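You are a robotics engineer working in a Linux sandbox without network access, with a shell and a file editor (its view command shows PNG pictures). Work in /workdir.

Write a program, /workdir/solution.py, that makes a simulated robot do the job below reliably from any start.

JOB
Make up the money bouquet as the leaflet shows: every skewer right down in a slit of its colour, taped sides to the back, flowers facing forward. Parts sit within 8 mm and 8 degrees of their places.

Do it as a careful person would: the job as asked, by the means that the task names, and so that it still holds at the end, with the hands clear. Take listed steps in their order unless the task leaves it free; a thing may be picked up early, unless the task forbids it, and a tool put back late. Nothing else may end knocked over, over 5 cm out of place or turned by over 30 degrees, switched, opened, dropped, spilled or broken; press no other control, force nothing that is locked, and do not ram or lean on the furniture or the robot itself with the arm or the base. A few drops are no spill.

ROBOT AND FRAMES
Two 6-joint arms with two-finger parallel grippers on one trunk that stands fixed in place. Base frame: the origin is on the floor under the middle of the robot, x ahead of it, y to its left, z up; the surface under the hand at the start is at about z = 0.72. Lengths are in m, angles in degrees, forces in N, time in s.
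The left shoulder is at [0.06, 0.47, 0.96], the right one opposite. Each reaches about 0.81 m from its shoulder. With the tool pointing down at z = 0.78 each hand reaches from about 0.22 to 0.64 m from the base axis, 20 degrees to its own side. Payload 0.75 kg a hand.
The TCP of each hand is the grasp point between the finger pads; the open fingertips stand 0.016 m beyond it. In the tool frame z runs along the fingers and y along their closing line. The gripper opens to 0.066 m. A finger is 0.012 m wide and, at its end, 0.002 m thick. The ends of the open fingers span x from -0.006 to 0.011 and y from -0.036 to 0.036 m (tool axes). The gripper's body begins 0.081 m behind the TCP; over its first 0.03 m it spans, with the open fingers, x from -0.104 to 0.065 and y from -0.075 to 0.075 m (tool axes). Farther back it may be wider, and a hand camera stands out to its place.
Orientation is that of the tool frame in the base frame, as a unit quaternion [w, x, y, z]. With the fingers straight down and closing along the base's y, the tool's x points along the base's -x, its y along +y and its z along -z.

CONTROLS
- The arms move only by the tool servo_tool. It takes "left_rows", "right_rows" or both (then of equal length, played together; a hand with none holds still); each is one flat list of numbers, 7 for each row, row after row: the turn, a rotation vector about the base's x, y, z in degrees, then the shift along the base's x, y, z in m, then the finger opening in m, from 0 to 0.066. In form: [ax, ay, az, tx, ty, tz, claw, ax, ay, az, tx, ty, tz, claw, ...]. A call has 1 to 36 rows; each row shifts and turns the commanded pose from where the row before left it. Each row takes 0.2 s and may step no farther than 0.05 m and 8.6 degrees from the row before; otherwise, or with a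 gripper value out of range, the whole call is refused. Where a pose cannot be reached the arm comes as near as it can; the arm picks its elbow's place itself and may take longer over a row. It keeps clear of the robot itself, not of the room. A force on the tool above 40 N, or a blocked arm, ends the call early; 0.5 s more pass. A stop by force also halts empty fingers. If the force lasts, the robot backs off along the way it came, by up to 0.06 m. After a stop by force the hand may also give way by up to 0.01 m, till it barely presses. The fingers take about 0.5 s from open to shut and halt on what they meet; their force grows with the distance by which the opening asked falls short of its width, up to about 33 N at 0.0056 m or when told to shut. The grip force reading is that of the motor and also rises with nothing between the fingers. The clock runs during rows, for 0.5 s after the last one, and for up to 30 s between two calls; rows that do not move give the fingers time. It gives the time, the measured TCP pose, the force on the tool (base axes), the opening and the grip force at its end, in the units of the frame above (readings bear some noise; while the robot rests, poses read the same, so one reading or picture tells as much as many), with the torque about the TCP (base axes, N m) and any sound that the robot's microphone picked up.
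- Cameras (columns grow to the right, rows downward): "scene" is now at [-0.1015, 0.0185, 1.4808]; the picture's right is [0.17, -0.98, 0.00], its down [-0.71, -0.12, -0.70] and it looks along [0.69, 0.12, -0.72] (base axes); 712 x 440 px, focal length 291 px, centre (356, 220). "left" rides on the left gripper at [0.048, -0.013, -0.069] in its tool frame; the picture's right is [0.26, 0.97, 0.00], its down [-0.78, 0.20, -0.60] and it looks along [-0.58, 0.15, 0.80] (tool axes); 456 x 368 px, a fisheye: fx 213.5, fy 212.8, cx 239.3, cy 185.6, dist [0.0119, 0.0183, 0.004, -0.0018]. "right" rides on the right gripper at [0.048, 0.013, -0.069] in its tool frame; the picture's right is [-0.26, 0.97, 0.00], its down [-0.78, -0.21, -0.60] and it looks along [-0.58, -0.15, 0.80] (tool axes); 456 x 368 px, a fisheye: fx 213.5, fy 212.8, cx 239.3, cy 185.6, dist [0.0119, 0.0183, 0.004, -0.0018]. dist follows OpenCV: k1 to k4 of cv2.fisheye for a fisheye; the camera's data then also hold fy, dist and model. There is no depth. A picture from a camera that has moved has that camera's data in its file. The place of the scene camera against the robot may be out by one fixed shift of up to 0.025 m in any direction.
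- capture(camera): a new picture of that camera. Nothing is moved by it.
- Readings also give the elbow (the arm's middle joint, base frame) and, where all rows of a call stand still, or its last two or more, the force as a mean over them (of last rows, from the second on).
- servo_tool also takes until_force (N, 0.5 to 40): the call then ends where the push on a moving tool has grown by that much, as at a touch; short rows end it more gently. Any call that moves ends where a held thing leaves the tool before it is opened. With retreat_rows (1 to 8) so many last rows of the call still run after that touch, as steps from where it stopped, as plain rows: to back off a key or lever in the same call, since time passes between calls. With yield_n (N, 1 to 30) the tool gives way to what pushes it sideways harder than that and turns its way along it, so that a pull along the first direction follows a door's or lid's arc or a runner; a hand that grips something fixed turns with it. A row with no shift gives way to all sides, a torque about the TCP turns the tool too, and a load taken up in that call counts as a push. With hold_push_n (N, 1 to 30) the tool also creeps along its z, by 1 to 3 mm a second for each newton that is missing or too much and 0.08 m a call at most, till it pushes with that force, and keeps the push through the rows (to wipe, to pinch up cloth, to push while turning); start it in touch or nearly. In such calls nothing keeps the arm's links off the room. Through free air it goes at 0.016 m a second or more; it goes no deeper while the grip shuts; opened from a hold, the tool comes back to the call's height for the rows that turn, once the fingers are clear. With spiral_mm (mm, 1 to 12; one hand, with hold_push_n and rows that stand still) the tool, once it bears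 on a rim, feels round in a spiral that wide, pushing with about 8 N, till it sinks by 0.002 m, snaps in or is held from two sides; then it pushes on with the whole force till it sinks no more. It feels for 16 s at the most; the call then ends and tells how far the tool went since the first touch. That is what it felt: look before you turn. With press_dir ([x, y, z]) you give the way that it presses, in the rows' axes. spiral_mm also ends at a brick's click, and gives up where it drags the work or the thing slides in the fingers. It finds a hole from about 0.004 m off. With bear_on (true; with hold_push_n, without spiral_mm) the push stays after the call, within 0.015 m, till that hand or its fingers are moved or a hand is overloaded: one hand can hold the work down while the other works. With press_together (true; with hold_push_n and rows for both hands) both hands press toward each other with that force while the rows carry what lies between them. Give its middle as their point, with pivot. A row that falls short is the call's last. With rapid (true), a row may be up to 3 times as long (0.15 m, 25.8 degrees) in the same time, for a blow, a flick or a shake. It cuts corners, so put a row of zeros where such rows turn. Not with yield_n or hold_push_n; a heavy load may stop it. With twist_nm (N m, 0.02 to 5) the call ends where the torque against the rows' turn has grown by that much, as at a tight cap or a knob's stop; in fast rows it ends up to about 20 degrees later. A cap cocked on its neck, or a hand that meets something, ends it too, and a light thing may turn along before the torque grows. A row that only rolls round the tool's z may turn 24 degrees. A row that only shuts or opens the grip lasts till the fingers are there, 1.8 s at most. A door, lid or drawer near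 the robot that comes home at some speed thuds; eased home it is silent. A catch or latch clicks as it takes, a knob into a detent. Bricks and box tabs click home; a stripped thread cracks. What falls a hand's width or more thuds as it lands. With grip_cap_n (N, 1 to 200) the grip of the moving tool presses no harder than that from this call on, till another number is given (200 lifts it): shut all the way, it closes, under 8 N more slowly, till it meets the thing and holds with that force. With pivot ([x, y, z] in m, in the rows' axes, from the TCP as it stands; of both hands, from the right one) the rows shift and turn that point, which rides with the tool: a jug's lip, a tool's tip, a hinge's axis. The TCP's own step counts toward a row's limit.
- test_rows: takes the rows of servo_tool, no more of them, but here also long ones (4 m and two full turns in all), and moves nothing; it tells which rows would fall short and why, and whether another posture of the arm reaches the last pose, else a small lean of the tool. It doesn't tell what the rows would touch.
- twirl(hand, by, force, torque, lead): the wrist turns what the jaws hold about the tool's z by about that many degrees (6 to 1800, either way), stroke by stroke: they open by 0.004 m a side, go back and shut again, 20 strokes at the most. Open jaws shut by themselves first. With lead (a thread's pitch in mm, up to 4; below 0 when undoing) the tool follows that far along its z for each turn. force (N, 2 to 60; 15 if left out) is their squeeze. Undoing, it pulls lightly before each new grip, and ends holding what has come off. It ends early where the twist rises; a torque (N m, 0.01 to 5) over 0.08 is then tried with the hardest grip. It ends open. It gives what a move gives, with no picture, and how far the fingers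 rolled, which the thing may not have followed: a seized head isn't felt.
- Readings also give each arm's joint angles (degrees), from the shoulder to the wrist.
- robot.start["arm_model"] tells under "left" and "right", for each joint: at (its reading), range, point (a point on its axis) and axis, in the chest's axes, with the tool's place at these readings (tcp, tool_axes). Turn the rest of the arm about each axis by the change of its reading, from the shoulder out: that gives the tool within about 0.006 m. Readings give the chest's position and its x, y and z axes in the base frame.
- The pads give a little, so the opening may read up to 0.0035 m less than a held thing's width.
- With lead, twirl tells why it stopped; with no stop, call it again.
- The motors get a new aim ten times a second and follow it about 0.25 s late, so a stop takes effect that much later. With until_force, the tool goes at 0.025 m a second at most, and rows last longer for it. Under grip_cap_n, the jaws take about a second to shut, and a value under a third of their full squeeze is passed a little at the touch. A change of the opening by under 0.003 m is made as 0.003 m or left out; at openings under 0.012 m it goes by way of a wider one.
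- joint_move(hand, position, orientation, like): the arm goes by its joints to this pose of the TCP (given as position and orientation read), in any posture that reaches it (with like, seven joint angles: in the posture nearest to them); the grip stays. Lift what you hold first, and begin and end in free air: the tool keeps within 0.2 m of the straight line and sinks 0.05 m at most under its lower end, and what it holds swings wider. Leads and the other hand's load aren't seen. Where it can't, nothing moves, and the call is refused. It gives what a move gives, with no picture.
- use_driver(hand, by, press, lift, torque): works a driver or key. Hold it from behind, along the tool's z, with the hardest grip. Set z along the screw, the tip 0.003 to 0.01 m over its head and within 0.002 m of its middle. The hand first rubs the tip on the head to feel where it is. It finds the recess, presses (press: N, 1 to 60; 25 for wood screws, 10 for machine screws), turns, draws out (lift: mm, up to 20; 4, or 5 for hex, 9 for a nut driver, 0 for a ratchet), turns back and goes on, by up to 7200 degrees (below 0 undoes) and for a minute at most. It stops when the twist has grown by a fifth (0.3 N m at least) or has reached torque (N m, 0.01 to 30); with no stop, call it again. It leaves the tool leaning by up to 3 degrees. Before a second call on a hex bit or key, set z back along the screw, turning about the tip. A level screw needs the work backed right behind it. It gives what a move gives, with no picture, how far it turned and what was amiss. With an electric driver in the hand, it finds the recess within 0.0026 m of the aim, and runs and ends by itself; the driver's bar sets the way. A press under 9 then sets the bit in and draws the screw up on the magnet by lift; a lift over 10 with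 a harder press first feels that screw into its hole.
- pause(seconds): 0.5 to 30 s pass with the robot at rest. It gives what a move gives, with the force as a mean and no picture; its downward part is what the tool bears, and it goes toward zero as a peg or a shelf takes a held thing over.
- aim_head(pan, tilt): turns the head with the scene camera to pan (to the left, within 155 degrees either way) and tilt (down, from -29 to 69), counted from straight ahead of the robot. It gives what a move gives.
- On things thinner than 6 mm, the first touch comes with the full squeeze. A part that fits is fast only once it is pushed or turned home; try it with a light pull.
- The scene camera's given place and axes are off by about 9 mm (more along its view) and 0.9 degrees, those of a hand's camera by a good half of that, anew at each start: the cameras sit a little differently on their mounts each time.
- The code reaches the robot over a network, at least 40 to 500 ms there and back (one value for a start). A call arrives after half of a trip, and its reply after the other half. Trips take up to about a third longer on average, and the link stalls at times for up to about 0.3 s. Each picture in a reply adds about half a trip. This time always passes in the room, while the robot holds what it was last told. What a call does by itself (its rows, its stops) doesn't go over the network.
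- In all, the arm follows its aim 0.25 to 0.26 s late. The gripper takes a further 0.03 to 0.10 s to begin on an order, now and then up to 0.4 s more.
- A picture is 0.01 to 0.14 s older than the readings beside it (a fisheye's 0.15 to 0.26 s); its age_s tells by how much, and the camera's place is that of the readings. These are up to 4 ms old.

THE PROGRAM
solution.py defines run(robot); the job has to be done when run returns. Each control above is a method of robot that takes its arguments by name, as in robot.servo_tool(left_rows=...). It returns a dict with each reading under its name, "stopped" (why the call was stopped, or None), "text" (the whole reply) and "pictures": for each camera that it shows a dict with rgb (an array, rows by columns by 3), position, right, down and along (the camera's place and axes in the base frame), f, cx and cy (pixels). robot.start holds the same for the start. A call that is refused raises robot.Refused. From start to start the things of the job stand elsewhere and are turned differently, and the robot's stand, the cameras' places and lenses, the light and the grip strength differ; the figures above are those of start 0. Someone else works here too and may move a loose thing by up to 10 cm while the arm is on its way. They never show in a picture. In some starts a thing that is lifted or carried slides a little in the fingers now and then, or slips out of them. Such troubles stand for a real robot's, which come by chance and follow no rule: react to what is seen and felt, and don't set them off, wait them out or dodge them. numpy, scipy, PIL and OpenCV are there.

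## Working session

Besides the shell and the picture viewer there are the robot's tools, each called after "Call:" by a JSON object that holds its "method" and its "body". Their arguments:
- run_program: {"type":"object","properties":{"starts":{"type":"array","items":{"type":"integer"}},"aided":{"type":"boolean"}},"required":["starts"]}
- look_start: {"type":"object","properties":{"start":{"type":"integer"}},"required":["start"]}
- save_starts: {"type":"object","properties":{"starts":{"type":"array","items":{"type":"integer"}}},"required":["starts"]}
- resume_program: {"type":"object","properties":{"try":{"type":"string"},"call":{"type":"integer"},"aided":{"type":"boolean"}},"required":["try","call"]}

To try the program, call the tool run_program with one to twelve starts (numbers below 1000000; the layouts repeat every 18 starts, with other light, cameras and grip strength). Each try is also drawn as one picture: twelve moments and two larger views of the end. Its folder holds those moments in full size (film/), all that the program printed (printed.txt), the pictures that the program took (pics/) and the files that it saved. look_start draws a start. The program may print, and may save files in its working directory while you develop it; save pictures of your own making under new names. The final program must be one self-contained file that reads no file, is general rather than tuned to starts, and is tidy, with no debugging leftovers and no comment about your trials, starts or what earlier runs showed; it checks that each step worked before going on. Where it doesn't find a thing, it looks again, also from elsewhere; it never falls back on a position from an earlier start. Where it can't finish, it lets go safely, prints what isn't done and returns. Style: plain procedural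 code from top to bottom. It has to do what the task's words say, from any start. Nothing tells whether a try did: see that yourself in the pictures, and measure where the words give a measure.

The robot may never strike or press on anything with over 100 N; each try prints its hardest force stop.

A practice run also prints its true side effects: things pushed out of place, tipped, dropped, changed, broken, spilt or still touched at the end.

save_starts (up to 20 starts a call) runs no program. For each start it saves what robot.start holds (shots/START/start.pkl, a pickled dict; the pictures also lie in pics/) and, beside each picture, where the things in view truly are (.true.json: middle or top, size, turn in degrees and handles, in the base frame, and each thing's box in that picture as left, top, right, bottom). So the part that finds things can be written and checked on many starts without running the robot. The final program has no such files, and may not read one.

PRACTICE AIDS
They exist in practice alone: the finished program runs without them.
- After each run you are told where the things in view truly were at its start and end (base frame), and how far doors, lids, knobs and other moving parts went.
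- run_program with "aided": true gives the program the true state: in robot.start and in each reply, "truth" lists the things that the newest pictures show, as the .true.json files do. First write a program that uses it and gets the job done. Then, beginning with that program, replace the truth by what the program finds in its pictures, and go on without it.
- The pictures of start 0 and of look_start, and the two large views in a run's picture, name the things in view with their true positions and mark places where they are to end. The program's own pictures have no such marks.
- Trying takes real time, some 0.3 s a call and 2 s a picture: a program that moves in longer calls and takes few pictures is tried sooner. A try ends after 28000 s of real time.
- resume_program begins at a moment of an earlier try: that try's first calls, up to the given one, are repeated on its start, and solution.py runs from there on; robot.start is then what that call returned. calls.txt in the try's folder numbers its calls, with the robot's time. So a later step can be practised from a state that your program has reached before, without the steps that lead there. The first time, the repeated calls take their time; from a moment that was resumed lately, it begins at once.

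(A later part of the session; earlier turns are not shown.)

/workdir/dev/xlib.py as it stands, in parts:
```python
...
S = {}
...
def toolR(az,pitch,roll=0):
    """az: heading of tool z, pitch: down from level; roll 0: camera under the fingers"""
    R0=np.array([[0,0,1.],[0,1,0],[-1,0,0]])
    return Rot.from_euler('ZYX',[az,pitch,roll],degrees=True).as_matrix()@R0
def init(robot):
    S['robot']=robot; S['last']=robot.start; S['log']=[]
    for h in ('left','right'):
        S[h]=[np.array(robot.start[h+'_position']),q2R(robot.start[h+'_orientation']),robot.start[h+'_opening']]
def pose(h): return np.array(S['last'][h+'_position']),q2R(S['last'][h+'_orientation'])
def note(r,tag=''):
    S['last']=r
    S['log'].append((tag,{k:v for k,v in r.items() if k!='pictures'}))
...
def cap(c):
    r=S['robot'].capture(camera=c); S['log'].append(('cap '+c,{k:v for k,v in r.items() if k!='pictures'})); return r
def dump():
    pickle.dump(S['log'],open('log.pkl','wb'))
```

View /workdir/runs/003_start0/film.png

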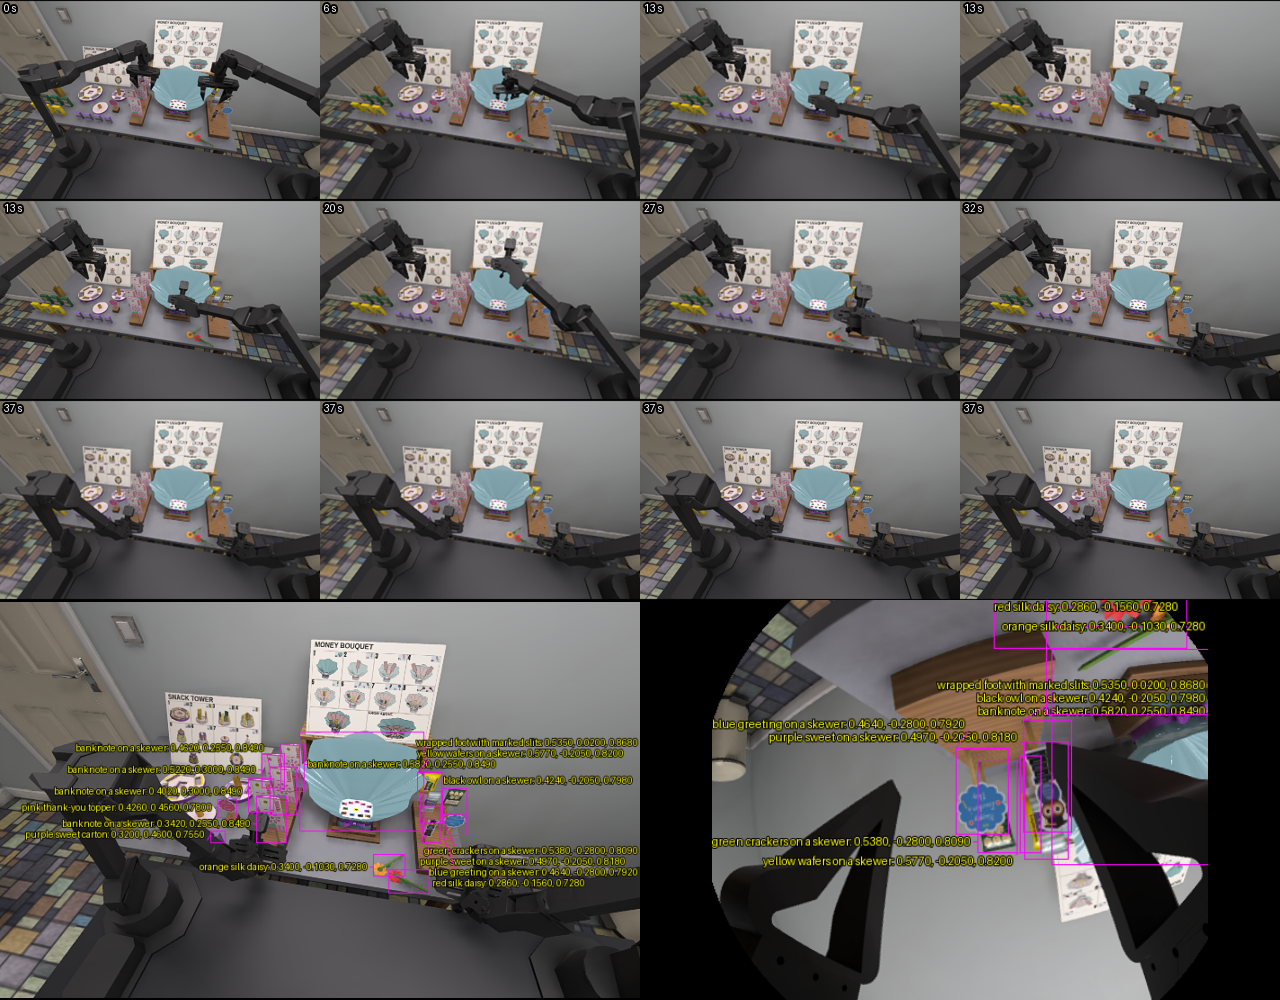

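```bash
cd /workdir; cat > dev/mont.py <<'EOF'
import sys
from PIL import Image, ImageDraw
def mont(files,out,cols=3,scale=1,rot=False,crop=None):
    ims=[]
    for f in files:
        im=Image.open(f).convert('RGB')
        if crop: im=im.crop(crop)
        if rot and 'scene' not in f: im=im.rotate(180)
        if scale!=1: im=im.resize((int(im.width*scale),int(im.height*scale)),Image.BICUBIC)
        ImageDraw.Draw(im).text((2,2),f.split('/')[-1],fill=(255,255,0))
        ims.append(im)
    w=max(i.width for i in ims); h=max(i.height for i in ims)
    M=Image.new('RGB',(w*cols,h*((len(ims)+cols-1)//cols)))
    for i,im in enumerate(ims): M.paste(im,((i%cols)*w,(i//cols)*h))
    M.save(out)
if __name__=='__main__':
    import argparse
    a=argparse.ArgumentParser(); a.add_argument('f',nargs='+'); a.add_argument('-o',default='/workdir/pics/z.png'); a.add_argument('-c',type=int,default=3); a.add_argument('-s',type=float,default=1); a.add_argument('-r',action='store_true'); a.add_argument('--crop')
    a=a.parse_args(); mont(a.f,a.o,a.c,a.s,a.r,tuple(map(int,a.crop.split(','))) if a.crop else None)
EOF
P=runs/003_start0/pics; python3 dev/mont.py -r -c 2 -s 1.7 $P/008_right.png $P/010_right.png $P/013_right.png $P/016_right.png;  python3 dev/mont.py -r -c 2 -s 1.7 -o pics/z2.png $P/020_right.png $P/024_right.png $P/028_right.png $P/034_left.png
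```

```text
(no output)
```

View /workdir/pics/z.png

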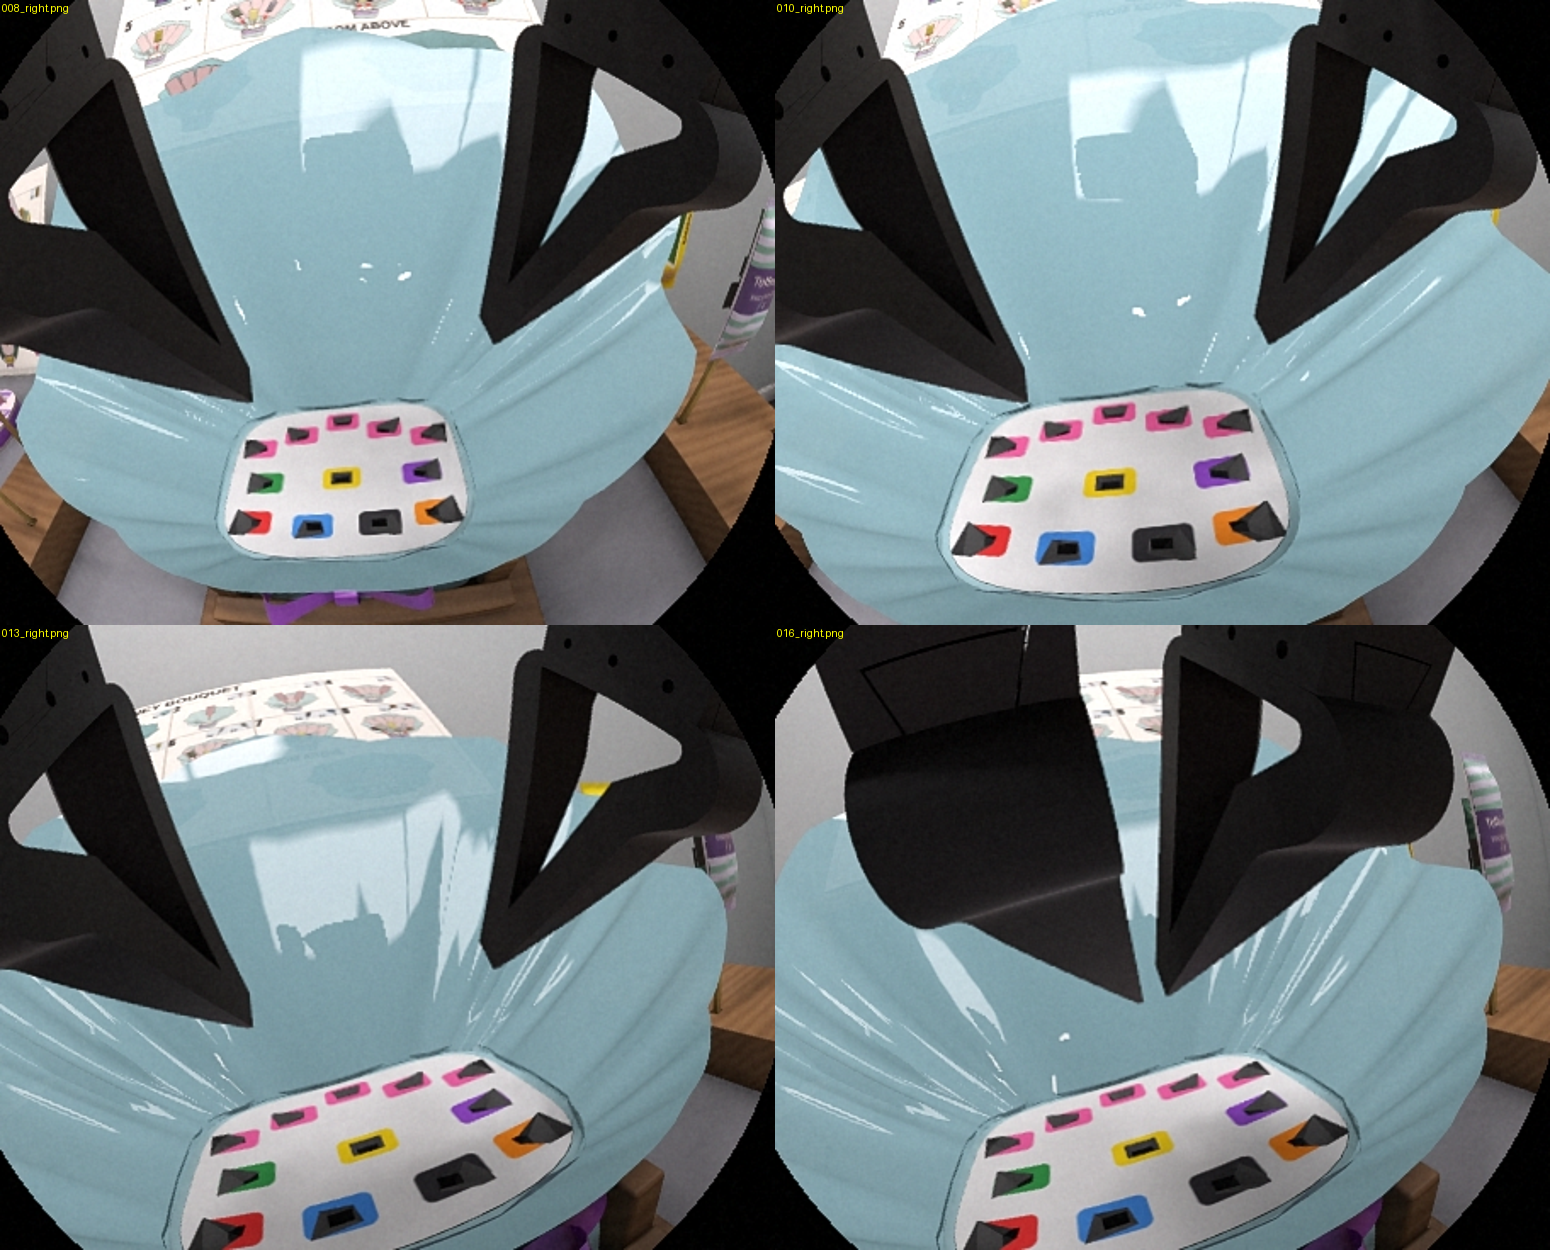

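View /workdir/pics/z2.png

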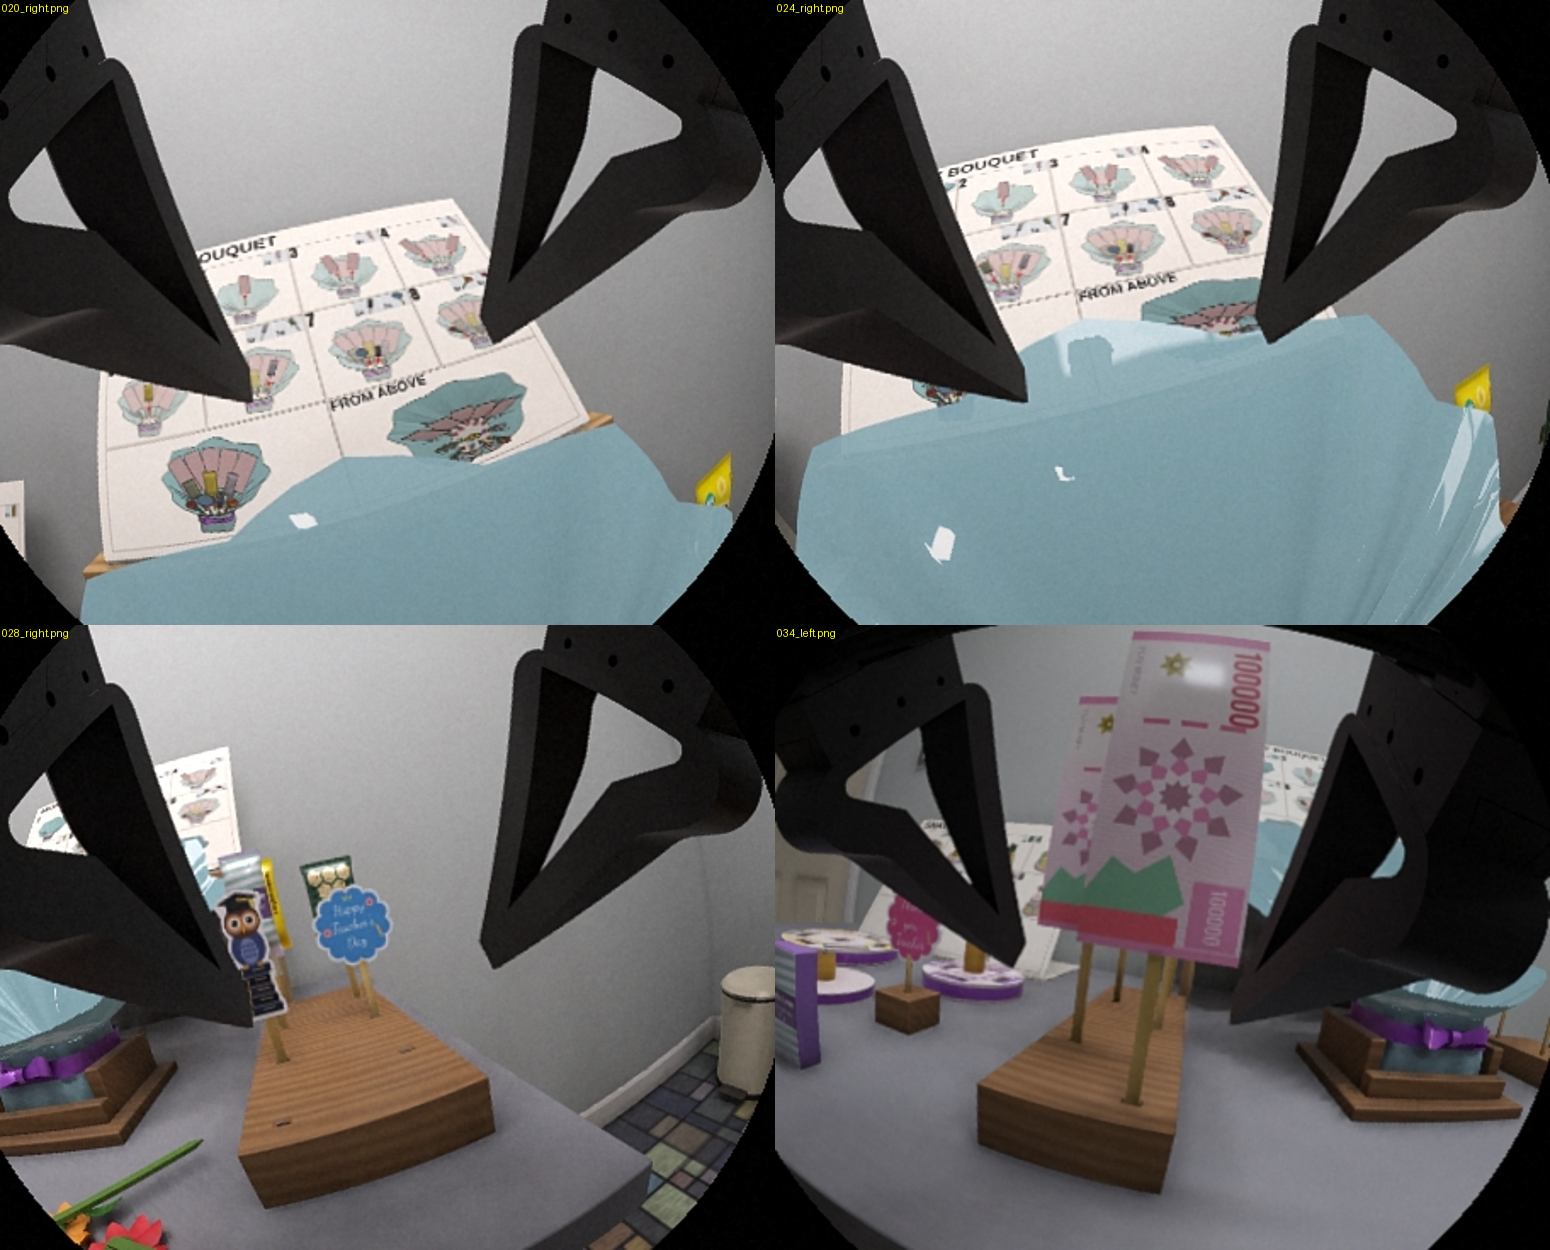

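```bash
cd /workdir; P=runs/003_start0/pics; python3 dev/mont.py -r -c 1 -s 6 --crop 140,5,370,155 $P/010_right.png;  python3 dev/mont.py -r -c 1 -s 5 -o pics/z2.png --crop 110,30,410,260 $P/020_right.png
```

```text
(no output)
```

View /workdir/pics/z.png

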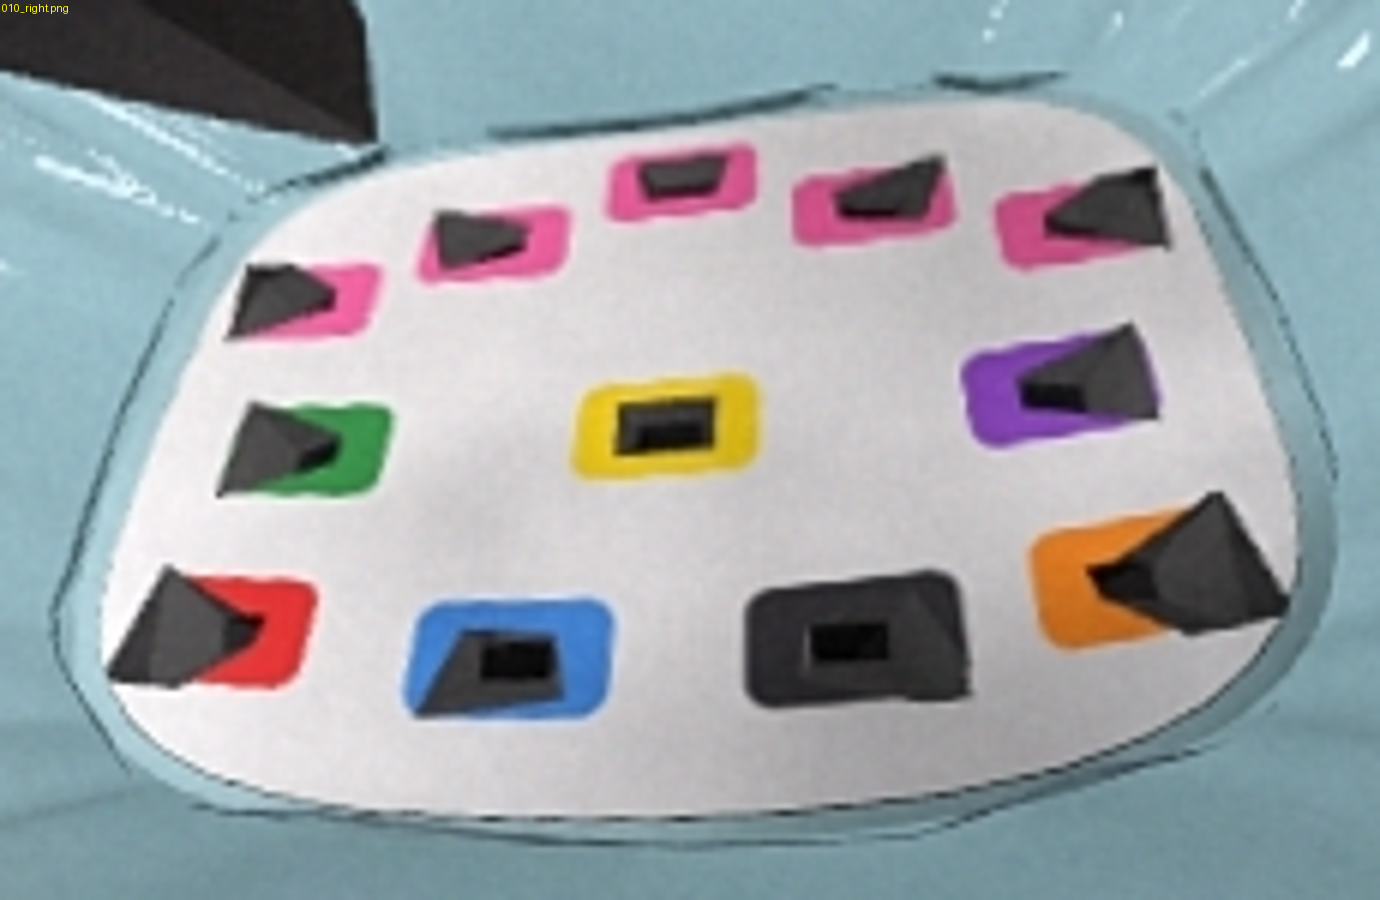

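View /workdir/pics/z2.png

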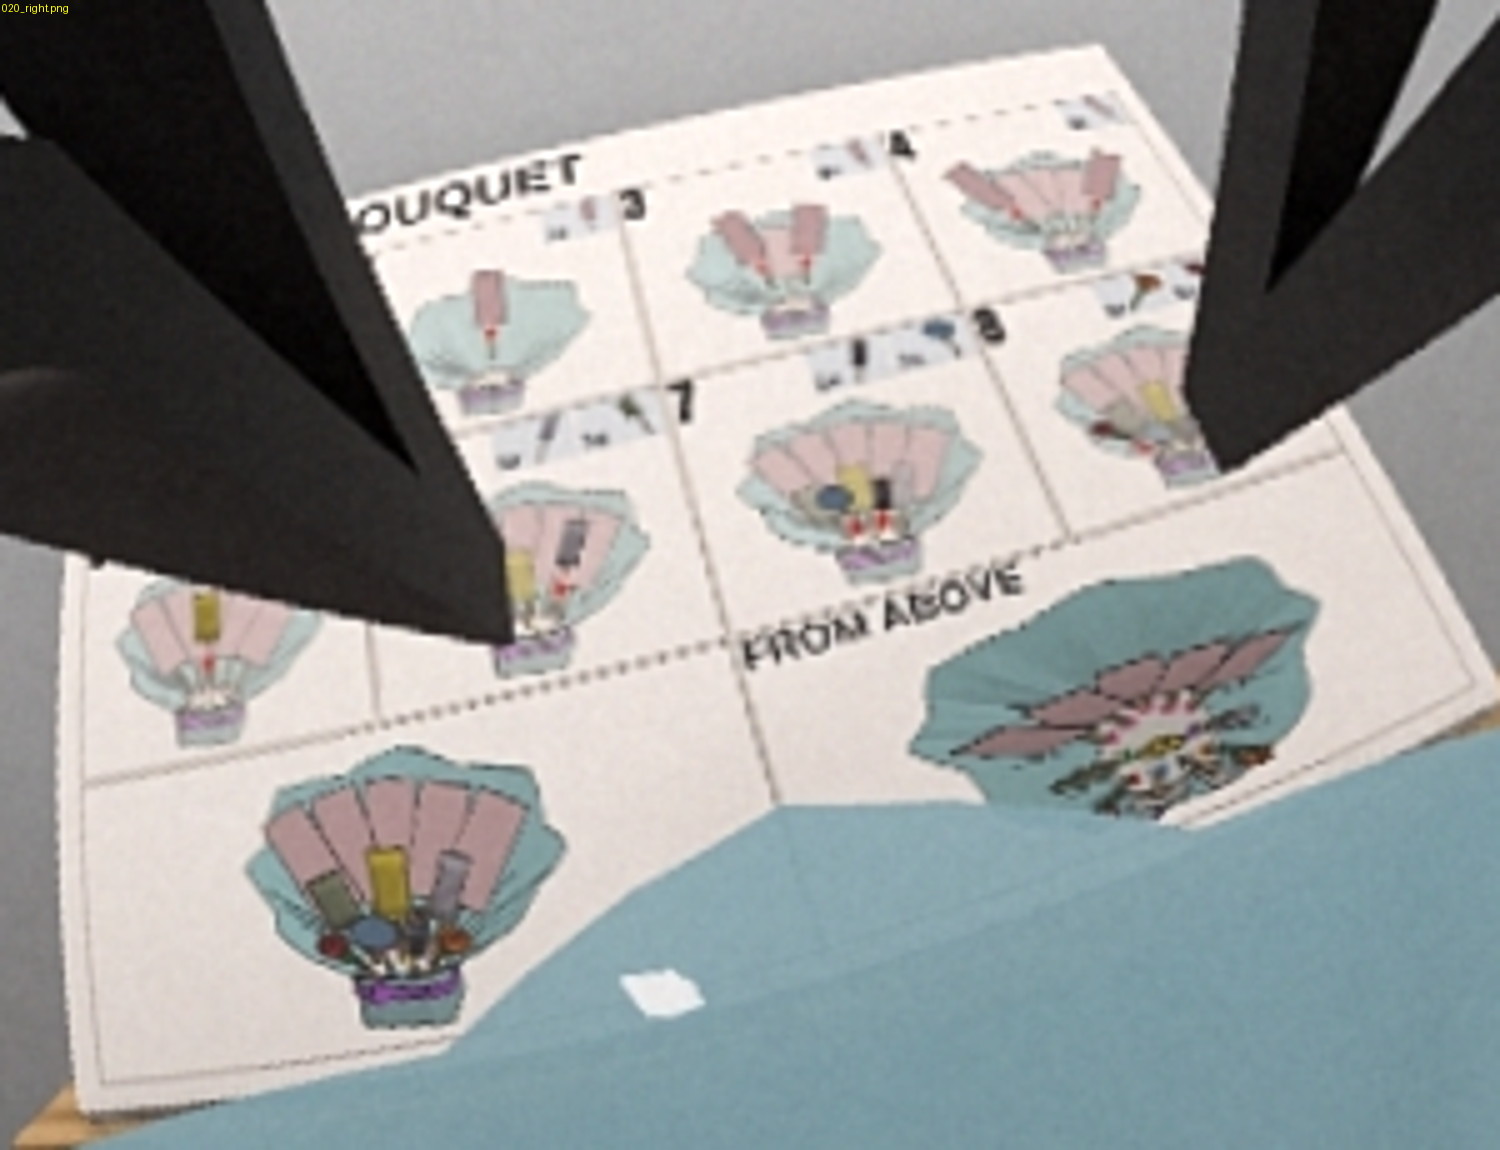

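```bash
cd /workdir; cat > dev/kin.py <<'EOF'
import numpy as np
from scipy.spatial.transform import Rotation as Rot
SIDE={'left':1.0,'right':-1.0}
UPPER=np.hypot(0.3,0.06); BEND=np.arctan2(0.06,0.3); FORE=0.3; HAND=0.2
LO=np.radians([-175,-104,2,-175,-105,-175]); HI=np.radians([175,70,178,175,126,175])
def rx(a):
    c,s=np.cos(a),np.sin(a); return np.array([[1,0,0],[0,c,-s],[0,s,c]])
def ry(a):
    c,s=np.cos(a),np.sin(a); return np.array([[c,0,s],[0,1,0],[-s,0,c]])
def rz(a):
    c,s=np.cos(a),np.sin(a); return np.array([[c,-s,0],[s,c,0],[0,0,1]])
LEVEL=np.array([[0,0,1.],[0,1,0],[-1,0,0]])
def fk(h,q):
    s=SIDE[h]; sh=np.array([0.06,0.47*s,0.96])
    R1=rz(-s*q[0]); R2=R1@ry(q[1]); el=sh+R2@[0.06,0,0.3]
    R3=R2@ry(q[2]-np.pi/2); wr=el+R3@[FORE,0,0]
    R6=R3@rx(-s*q[3])@ry(q[4])@rx(-s*q[5])
    T=np.eye(4); T[:3,:3]=R6@LEVEL; T[:3,3]=wr+R6@[HAND,0,0]
    return T,el,wr
def ik(h,T):
    s=SIDE[h]; sh=np.array([0.06,0.47*s,0.96])
    R6=T[:3,:3]@LEVEL.T; w=T[:3,3]-HAND*R6[:,0]-sh
    d=np.linalg.norm(w)
    if d>UPPER+FORE-1e-4 or d<0.05: return []
    az=np.arctan2(w[1],w[0]); el=np.arctan2(w[2],np.hypot(w[0],w[1]))
    a=np.arccos((UPPER**2+d*d-FORE**2)/(2*UPPER*d)); b=np.arccos((FORE**2+d*d-UPPER**2)/(2*FORE*d))
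    q2=np.pi/2-(el+a)-BEND; q3=(b-el)+np.pi/2-q2
    M=(rz(az)@ry(q2+q3-np.pi/2)).T@R6
    out=[]
    for sg in (1,-1):
        q5=sg*np.arccos(np.clip(M[0,0],-1,1))
        a4=np.arctan2(sg*M[1,0],-sg*M[2,0]); a6=np.arctan2(sg*M[0,1],sg*M[0,2])
        q=np.array([-s*az,q2,q3,-s*a4,q5,-s*a6])
        if np.all(q>=LO) and np.all(q<=HI): out.append(q)
    return out
def q6(j): return np.radians([j[0],j[1],j[3],j[4],j[5],j[6]])
def poseT(r,h):
    q=r[h+'_orientation']; T=np.eye(4); T[:3,:3]=Rot.from_quat([q[1],q[2],q[3],q[0]]).as_matrix(); T[:3,3]=r[h+'_position']; return T
EOF
cat > dev/cam.py <<'EOF'
import numpy as np, json, cv2
from PIL import Image
def load(path):
    path=path.replace('.png','').replace('.json','')
    c=json.load(open(path+'.json')); c={k:(np.array(v) if isinstance(v,list) else v) for k,v in c.items()}
    c['rgb']=np.array(Image.open(path+'.png').convert('RGB')); return c
def camT(c):
    T=np.eye(4); R=np.array([c['right'],c['down'],c['along']]).T; u,_,v=np.linalg.svd(R); T[:3,:3]=u@v; T[:3,3]=c['position']; return T
def projc(c,P):
    P=np.atleast_2d(P)
    if 'dist' not in c: return np.stack([c['cx']+c['f']*P[:,0]/P[:,2],c['cy']+c['f']*P[:,1]/P[:,2]],1)
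    r=np.hypot(P[:,0],P[:,1])+1e-12; t=np.arctan2(r,P[:,2]); k=c['dist']; t2=t*t
    d=t*(1+t2*(k[0]+t2*(k[1]+t2*(k[2]+t2*k[3]))))/r
    return np.stack([c['cx']+c['f']*d*P[:,0],c['cy']+c['fy']*d*P[:,1]],1)
def proj(c,P,T=None):
    if T is None: T=camT(c)
    return projc(c,(np.atleast_2d(P)-T[:3,3])@T[:3,:3])
def rayc(c,uv):
    uv=np.atleast_2d(uv).astype(float); x=(uv[:,0]-c['cx'])/c['f']; y=(uv[:,1]-c['cy'])/c.get('fy',c['f'])
    if 'dist' not in c:
        d=np.stack([x,y,np.ones_like(x)],1); return d/np.linalg.norm(d,axis=1)[:,None]
    r=np.hypot(x,y)+1e-12; t=r.copy(); k=c['dist']
    for _ in range(8):
        t2=t*t; t=r/(1+t2*(k[0]+t2*(k[1]+t2*(k[2]+t2*k[3]))))
    return np.stack([np.sin(t)*x/r,np.sin(t)*y/r,np.cos(t)],1)
def ray(c,uv,T=None):
    if T is None: T=camT(c)
    return rayc(c,uv)@T[:3,:3].T
def tri(os_,ds):
    A=np.zeros((3,3)); b=np.zeros(3)
    for o,d in zip(os_,ds):
        M=np.eye(3)-np.outer(d,d); A+=M; b+=M@o
    return np.linalg.solve(A,b)
EOF
cat > dev/t1.py <<'EOF'
import sys; sys.path.insert(0,'/workdir/dev')
from kin import *; from cam import *
import pickle
np.set_printoptions(precision=4,suppress=True,linewidth=200)
L=pickle.load(open('runs/003_start0/log.pkl','rb'))
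for tag,r in L:
    if tag!='move': continue
    for h in ('right',):
        q=q6(r[h+'_joint angles']); T,_,_=fk(h,q); Tm=poseT(r,h)
        print(h,(T[:3,3]-Tm[:3,3])*1000,Rot.from_matrix(T[:3,:3]@Tm[:3,:3].T).as_rotvec(degrees=True), [np.degrees(x-q).round(1) for x in ik(h,Tm)][:1])
r=L[-3][1]; h='left';q=q6(r[h+'_joint angles']); T,_,_=fk(h,q); Tm=poseT(r,h);print(h,(T[:3,3]-Tm[:3,3])*1000,Rot.from_matrix(T[:3,:3]@Tm[:3,:3].T).as_rotvec(degrees=True))
print(L[2][1]['taken'])
# yellow mark from the scene pictures
os_=[];ds=[]
for s in range(18):
    c=load(f'shots/{s}/pics/000_scene'); t=json.load(open(f'shots/{s}/pics/000_scene.true.json'))
    owl=[x for x in t['things'] if 'owl' in x['name']][0]['centre']; foot=np.array([owl[0]+0.111,owl[1]+0.225,0])
    uv=proj(c,foot+[-0.03,0,0.79])[0].astype(int)
    w=c['rgb'][uv[1]-20:uv[1]+20,uv[0]-20:uv[0]+20].astype(float)
    y=cv2.GaussianBlur(np.minimum(w[...,0],w[...,1])-w[...,2],(0,0),1.5); i=np.unravel_index(y.argmax(),y.shape)
    p=uv-20+[i[1],i[0]]
    os_.append(c['position']-foot); ds.append(ray(c,p)[0]); print(s,p-uv,os_[-1]+ds[-1]*(0.79-os_[-1][2])/ds[-1][2])
for n in ('006','008','010','013'):
    c=load(f'runs/003_start0/pics/{n}_right'); w=c['rgb'].astype(float)
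    y=cv2.GaussianBlur(np.minimum(w[...,0],w[...,1])-w[...,2],(0,0),5); y[:,:150]=0; i=np.unravel_index(y.argmax(),y.shape)
    if n=='006': os_=[];ds=[]
    os_.append(c['position']); ds.append(ray(c,[i[1],i[0]])[0]); print(i)
print(tri(os_,ds))
EOF
python3 dev/t1.py
```

```text
right [ 0.0189  0.398  -0.6167] [-0.1014  0.0415 -0.0435] [array([-0. , -0.1,  0.1,  0. , -0.1, -0.1])]
right [ 0.1852  0.0362 -0.8409] [-0.0332  0.1302  0.0149] [array([ 0. , -0.2,  0.3, -0.1, -0.1,  0. ])]
right [ 0.1843  0.1965 -0.9157] [0.0465 0.1271 0.0473] [array([ 0.1, -0.1,  0. , -0.2,  0.1,  0.1])]
right [ 0.6542  0.1043 -0.0931] [0.0673 0.0023 0.0812] [array([ 0.1, -0.1,  0.1, -0.1,  0.1,  0.2])]
right [0.4798 0.4389 0.1727] [ 0.0184 -0.039  -0.039 ] [array([ 0. , -0.1,  0.3,  0. , -0.1,  0. ])]
right [ 0.2644  0.3615 -0.2808] [-0.0555  0.0655  0.071 ] [array([ 0. , -0.1,  0.2, -0.1, -0. ,  0.2])]
right [ 0.2108  0.763  -0.439 ] [-0.0387  0.0803  0.0553] [array([ 0. , -0.2,  0.4, -0.2, -0.1,  0.3])]
right [ 0.2862  0.4453 -0.1872] [0.0458 0.0094 0.0948] [array([ 0. , -0.1,  0.1, -0. ,  0.1,  0.1])]
right [ 0.433   0.4497 -0.2566] [ 0.0115  0.0455 -0.0278] [array([ 0. , -1.1,  2.2, -0.3, -0.7,  0.8])]
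right [0.333  0.3497 0.2434] [ 0.0276 -0.1106  0.0812] [array([ 0. , -0.2,  0.3,  0. ,  0. ,  0.1])]
right [ 0.2078  0.2908 -1.2609] [-0.111   0.0007  0.1213] [array([ 0. , -0.1, -0.1,  0. ,  0.2,  0. ])]
right [ 0.104   0.3923 -0.1586] [-0.0564  0.015  -0.0746] [array([ 0. , -0.1,  0.2, -0. , -0.1,  0. ])]
right [ 0.5538  0.1891 -0.0304] [-0.0977  0.0128 -0.1134] [array([ 0.1, -0.1,  0.2, -0.2, -0. ,  0.3])]
right [0.4819 0.7235 0.1226] [ 0.0274 -0.0048  0.0319] [array([ 0.1, -0. ,  0.1,  0. ,  0. ,  0.1])]
right [0.4819 0.8235 0.1226] [ 0.0747 -0.0039 -0.0724] [array([ 0.1, -0.1,  0.2, -0.1,  0. ,  0.1])]
right [0.4819 0.8235 0.1226] [ 0.0274 -0.0048  0.0319] [array([ 0.1, -0.1,  0.2,  0. ,  0. ,  0.1])]
left [ 0.0739 -0.6417 -0.1446] [-0.0235  0.0408 -0.0169]

0 [ 6 -7] [ 0.0033 -0.0158  0.79  ]
1 [-1  0] [-0.0248  0.0042  0.79  ]
2 [4 2] [-0.0383 -0.008   0.79  ]
3 [-1  2] [-0.0367  0.0073  0.79  ]
4 [6 1] [-0.0363 -0.0187  0.79  ]
5 [ 4 -2] [-0.0168 -0.0097  0.79  ]
6 [-4  2] [-0.0395  0.0137  0.79  ]
7 [-2 -2] [-0.017   0.0063  0.79  ]
8 [3 1] [-0.0309 -0.0084  0.79  ]
9 [ 1 -4] [-0.0156  0.0014  0.79  ]
10 [-1  2] [-0.0356  0.0059  0.79  ]
11 [ 4 -3] [-0.0133 -0.0157  0.79  ]
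12 [-10  -7] [-0.0064  0.0344  0.79  ]
13 [-2 -2] [-0.0203  0.0082  0.79  ]
14 [-1  5] [-0.0462  0.0084  0.79  ]
15 [-4 -4] [-0.014   0.0097  0.79  ]
16 [5 1] [-0.031  -0.0117  0.79  ]
17 [  1 -10] [ 0.0089 -0.0129  0.79  ]
(np.int64(111), np.int64(260))
(np.int64(86), np.int64(249))
(np.int64(82), np.int64(269))
(np.int64(64), np.int64(228))
[0.4763 0.0226 0.8087]
```

```bash
cd /workdir; python3 -c "
import pickle
L=pickle.load(open('runs/003_start0/log.pkl','rb'))
base=set(L[0][1].keys()); print(base)
for i,(tag,r) in enumerate(L):
    if tag=='move':
        ex=[l for l in r['text'].split('\n') if not l.startswith(('left_','right_','time','chest','head'))]
        print(i,r['stopped'],set(r)-base,ex)
print(L[2][1]['truth'])
" | cut -c1-700
```

```text
{'right_position', 'left_orientation', 'truth', 'chest position', 'stopped', 'right_joint angles', 'right_force', 'head pan, tilt', 'left_joint angles', 'right_opening', 'left_force', 'right_elbow', 'text', 'right_gripper_force', 'left_position', "left joints allow a turn about the tool's z of", 'left_elbow', 'left_gripper_force', 'right_orientation', 'right_torque', 'left_opening', 'chest axes', 'time', 'left_torque'}
0 None set() ["left joints allow a turn about the tool's z of: [190.0, -150.0]"]
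1 None {'right hand out of reach, approached as far as the arm can', "right joints allow a turn about the tool's z of"} ['right hand out of reach, approached as far as the arm can: row 4 (row 4: the arm is stretched; short by 0.007 m and 0.0 degrees)', "right joints allow a turn about the tool's z of: [110.0, -230.0]"]
3 None {"right joints allow a turn about the tool's z of"} ["right joints allow a turn about the tool's z of: [130.0, -210.0]"]
5 None {"right joints allow a turn about the tool's z of"} ["right joints allow a turn about the tool's z of: [130.0, -220.0]"]
7 None {"right joints allow a turn about the tool's z of"} ["right joints allow a turn about the tool's z of: [120.0, -220.0]"]
9 None {"right joints allow a turn about the tool's z of"} ["right joints allow a turn about the tool's z of: [80.0, -260.0]"]
12 None {'left_mean force', "right joints allow a turn about the tool's z of", 'right_mean force'} ["right joints allow a turn about the tool's z of: [80.0, -260.0]"]
14 None {"right joints allow a turn about the tool's z of"} ["right joints allow a turn about the tool's z of: [90.0, -260.0]"]
15 None {'right hand out of reach, approached as far as the arm can', "right joints allow a turn about the tool's z of"} ['right hand out of reach, approached as far as the arm can: row 6 (row 6: the arm is stretched; short by 0.029 m and 2.0 degrees)', "right joints allow a turn about the tool's z of: [120.0, -230.0]"]
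17 None {'right hand out of reach, approached as far as the arm can', "right joints allow a turn about the tool's z of"} ['right hand out of reach, approached as far as the arm can: row 1 (row 1: the arm is stretched; short by 0.022 m and 0.0 degrees)', "right joints allow a turn about the tool's z of: [120.0, -230.0]"]
19 None {"right joints allow a turn about the tool's z of"} ["right joints allow a turn about the tool's z of: [110.0, -230.0]"]
21 None {"right joints allow a turn about the tool's z of"} ["right joints allow a turn about the tool's z of: [70.0, -270.0]"]
22 None {'right hand out of reach, approached as far as the arm can', "right joints allow a turn about the tool's z of"} ["right hand out of reach, approached as far as the arm can: row 9 (row 9: the arm would meet the robot's body; short by 0.009 m and 0.0 degrees)", "right joints allow a turn about the tool's z of: [20.0, 0.0]"]
24 None {'right hand out of reach, approached as far as the arm can', "right joints allow a turn about the tool's z of"} ["right hand out of reach, approached as far as the arm can: row 1 (row 1: the arm would meet the robot's body; short by 0.028 m and 0.0 degrees)", "right joints allow a turn about the tool's z of: [20.0, 0.0]"]
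27 None set() ["left joints allow a turn about the tool's z of: [250.0, -90.0]"]
28 None set() ["left joints allow a turn about the tool's z of: [40.0, -20.0]"]
[{'name': 'banknote on a skewer', 'centre': [0.342, 0.255, 0.849], 'size': [0.065, 0.004, 0.246], 'yaw': -90.0, 'tilt': 1, 'foot_top_z': [0.726, 0.972]}, {'name': 'banknote on a skewer', 'centre': [0.402, 0.3, 0.849], 'size': [0.065, 0.004, 0.246], 'yaw': -90.0, 'tilt': 1, 'foot_top_z': [0.726, 0.972]}, {'name': 'banknote on a skewer', 'centre': [0.462, 0.255, 0.849], 'size': [0.065, 0.004, 0.246], 'yaw': -90.0, 'tilt': 1, 'foot_top_z': [0.726, 0.972]}, {'name': 'banknote on a skewer', 'centre': [0.522, 0.3, 0.849], 'size': [0.065, 0.004, 0.246], 'yaw': -90.0, 'tilt': 1, 'foot_top_z': [0.726, 0.972]}, {'name': 'banknote on a skewer', 'centre': [0.582, 0.255, 0.849], 'size': [0.065, 0.004, 0.
```

```bash
cd /workdir; cat >> dev/xlib.py <<'EOF'
def mkT(p,R):
    T=np.eye(4); T[:3,:3]=R; T[:3,3]=p; return T
def rows_to(h,Ts,claw):
    p0,R0,_=S[h]; rows=[]
    for T in Ts:
        rows.append([*Rot.from_matrix(T[:3,:3]@R0.T).as_rotvec(degrees=True),*(T[:3,3]-p0),claw]); p0,R0=T[:3,3],T[:3,:3]
    return rows
def play(h,Ts,claw=None,hold=1,quiet=False,**kw):
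    if claw is None: claw=min(S[h][2],0.066)
    rows=rows_to(h,Ts,claw)+[[0,0,0,0,0,0,claw]]*hold
    ok=True
    for i in range(0,len(rows),36):
        r=S['robot'].servo_tool(**{h+'_rows':[float(x) for row in rows[i:i+36] for x in row]},**kw); note(r,'move')
        bad=[k for k in r if 'out of reach' in k]
        if r['stopped'] or bad:
            print('STOPPED',r['stopped'],[r[k] for k in bad]); ok=False; break
    pm,Rm=pose(h)
    if Ts: S[h]=[Ts[-1][:3,3].copy(),Ts[-1][:3,:3].copy(),claw]
    else: S[h][2]=claw
    if not quiet: print(h,'cmd',S[h][0],'err',((pm-S[h][0])*1000).round(1),Rot.from_matrix(Rm@S[h][1].T).as_rotvec(degrees=True).round(1),'F',r[h+'_force'],'open',r[h+'_opening'],r[h+'_gripper_force'],'t',r['time'],r.get('sound',''))
    if not ok: S[h]=[pm,Rm,claw]
    return ok
def ik1(h,T):
    s=[q for q in ik(h,T) if q[4]>0.15]
    return s[0] if s else None
def jgo(h,T,claw=None,**kw):
    qa=ik1(h,mkT(S[h][0],S[h][1])); qb=ik1(h,T)
    if qa is None: qa=q6(S['last'][h+'_joint angles'])
    if qb is None: print('no ik',T[:3,3]); return False
    n=1
    while True:
        Ts=[fk(h,qa+(qb-qa)*(i+1)/n)[0] for i in range(n)]
        a=np.array(rows_to(h,Ts,0))
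        if np.linalg.norm(a[:,:3],axis=1).max()<7.5 and np.linalg.norm(a[:,3:6],axis=1).max()<0.04 and np.abs(qb-qa).max()/n<0.17: break
        n+=1
    return play(h,Ts,claw,**kw)
def lgo(h,T,claw=None,step=0.02,turn=5,**kw):
    p0,R0,_=S[h]; rv=Rot.from_matrix(T[:3,:3]@R0.T).as_rotvec(); d=T[:3,3]-p0
    n=int(max(1,np.ceil(np.linalg.norm(d)/step),np.ceil(np.degrees(np.linalg.norm(rv))/turn)))
    return play(h,[mkT(p0+d*(i+1)/n,Rot.from_rotvec(rv*(i+1)/n).as_matrix()@R0) for i in range(n)],claw,**kw)
def foot_of(r):
    owl=[x for x in r['truth'] if 'owl' in x['name']][0]['centre']; return np.array([owl[0]+0.111,owl[1]+0.225,0])
EOF
cat > dev/e2.py <<'EOF'
def run(robot):
    init(robot); foot=foot_of(robot.start); P=foot+[-0.035,0,0.80]
    rng=np.random.default_rng(1)
    park={h:mkT([0.25,0.5*SIDE[h],1.15],toolR(-30*SIDE[h],60)) for h in SIDE}
    for h in SIDE:
        lgo(h,mkT(S[h][0]+[-0.03,0.03*SIDE[h],0.02],S[h][1])); jgo(h,park[h])
    for h in SIDE:
        s=SIDE[h]
        via=mkT([0.33,foot[1]*0.5+0.12*s,1.1],toolR(-30*s,50)); jgo(h,via)
        out=[]
        while len(out)<22:
            az=rng.uniform(-55,25)*s; pitch=rng.uniform(25,85); roll=rng.uniform(-35,35); R=toolR(az,pitch,roll)
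            d=rng.uniform(0.11,0.2)
            look=R@np.array([-0.25,0.15*s,0.95]); look/=np.linalg.norm(look)
            c=P-d*look+rng.normal(0,0.012,3); p=c-R@[0.048,-0.013*s,-0.069]
            if p[2]<0.86 or c[2]<0.875 or p[0]>foot[0]-0.01 or abs(p[1]-foot[1])>0.06: continue
            T=mkT(p,R); q=ik1(h,T)
            if q is None or q[2]<0.45 or q[4]<0.3: continue
            if abs(fk(h,q)[2][1]-foot[1])>0.13 and fk(h,q)[2][2]<1.04: continue
            out.append((q,T))
        q=ik1(h,via)
        while out:
            i=np.argmin([np.abs(o[0]-q).sum() for o in out]); q,T=out.pop(i)
            jgo(h,T,hold=2); cap(h)
        jgo(h,via); jgo(h,park[h])
    dump()
EOF
cat dev/kin.py dev/xlib.py dev/e2.py > solution.py
```

```text
(no output)
```

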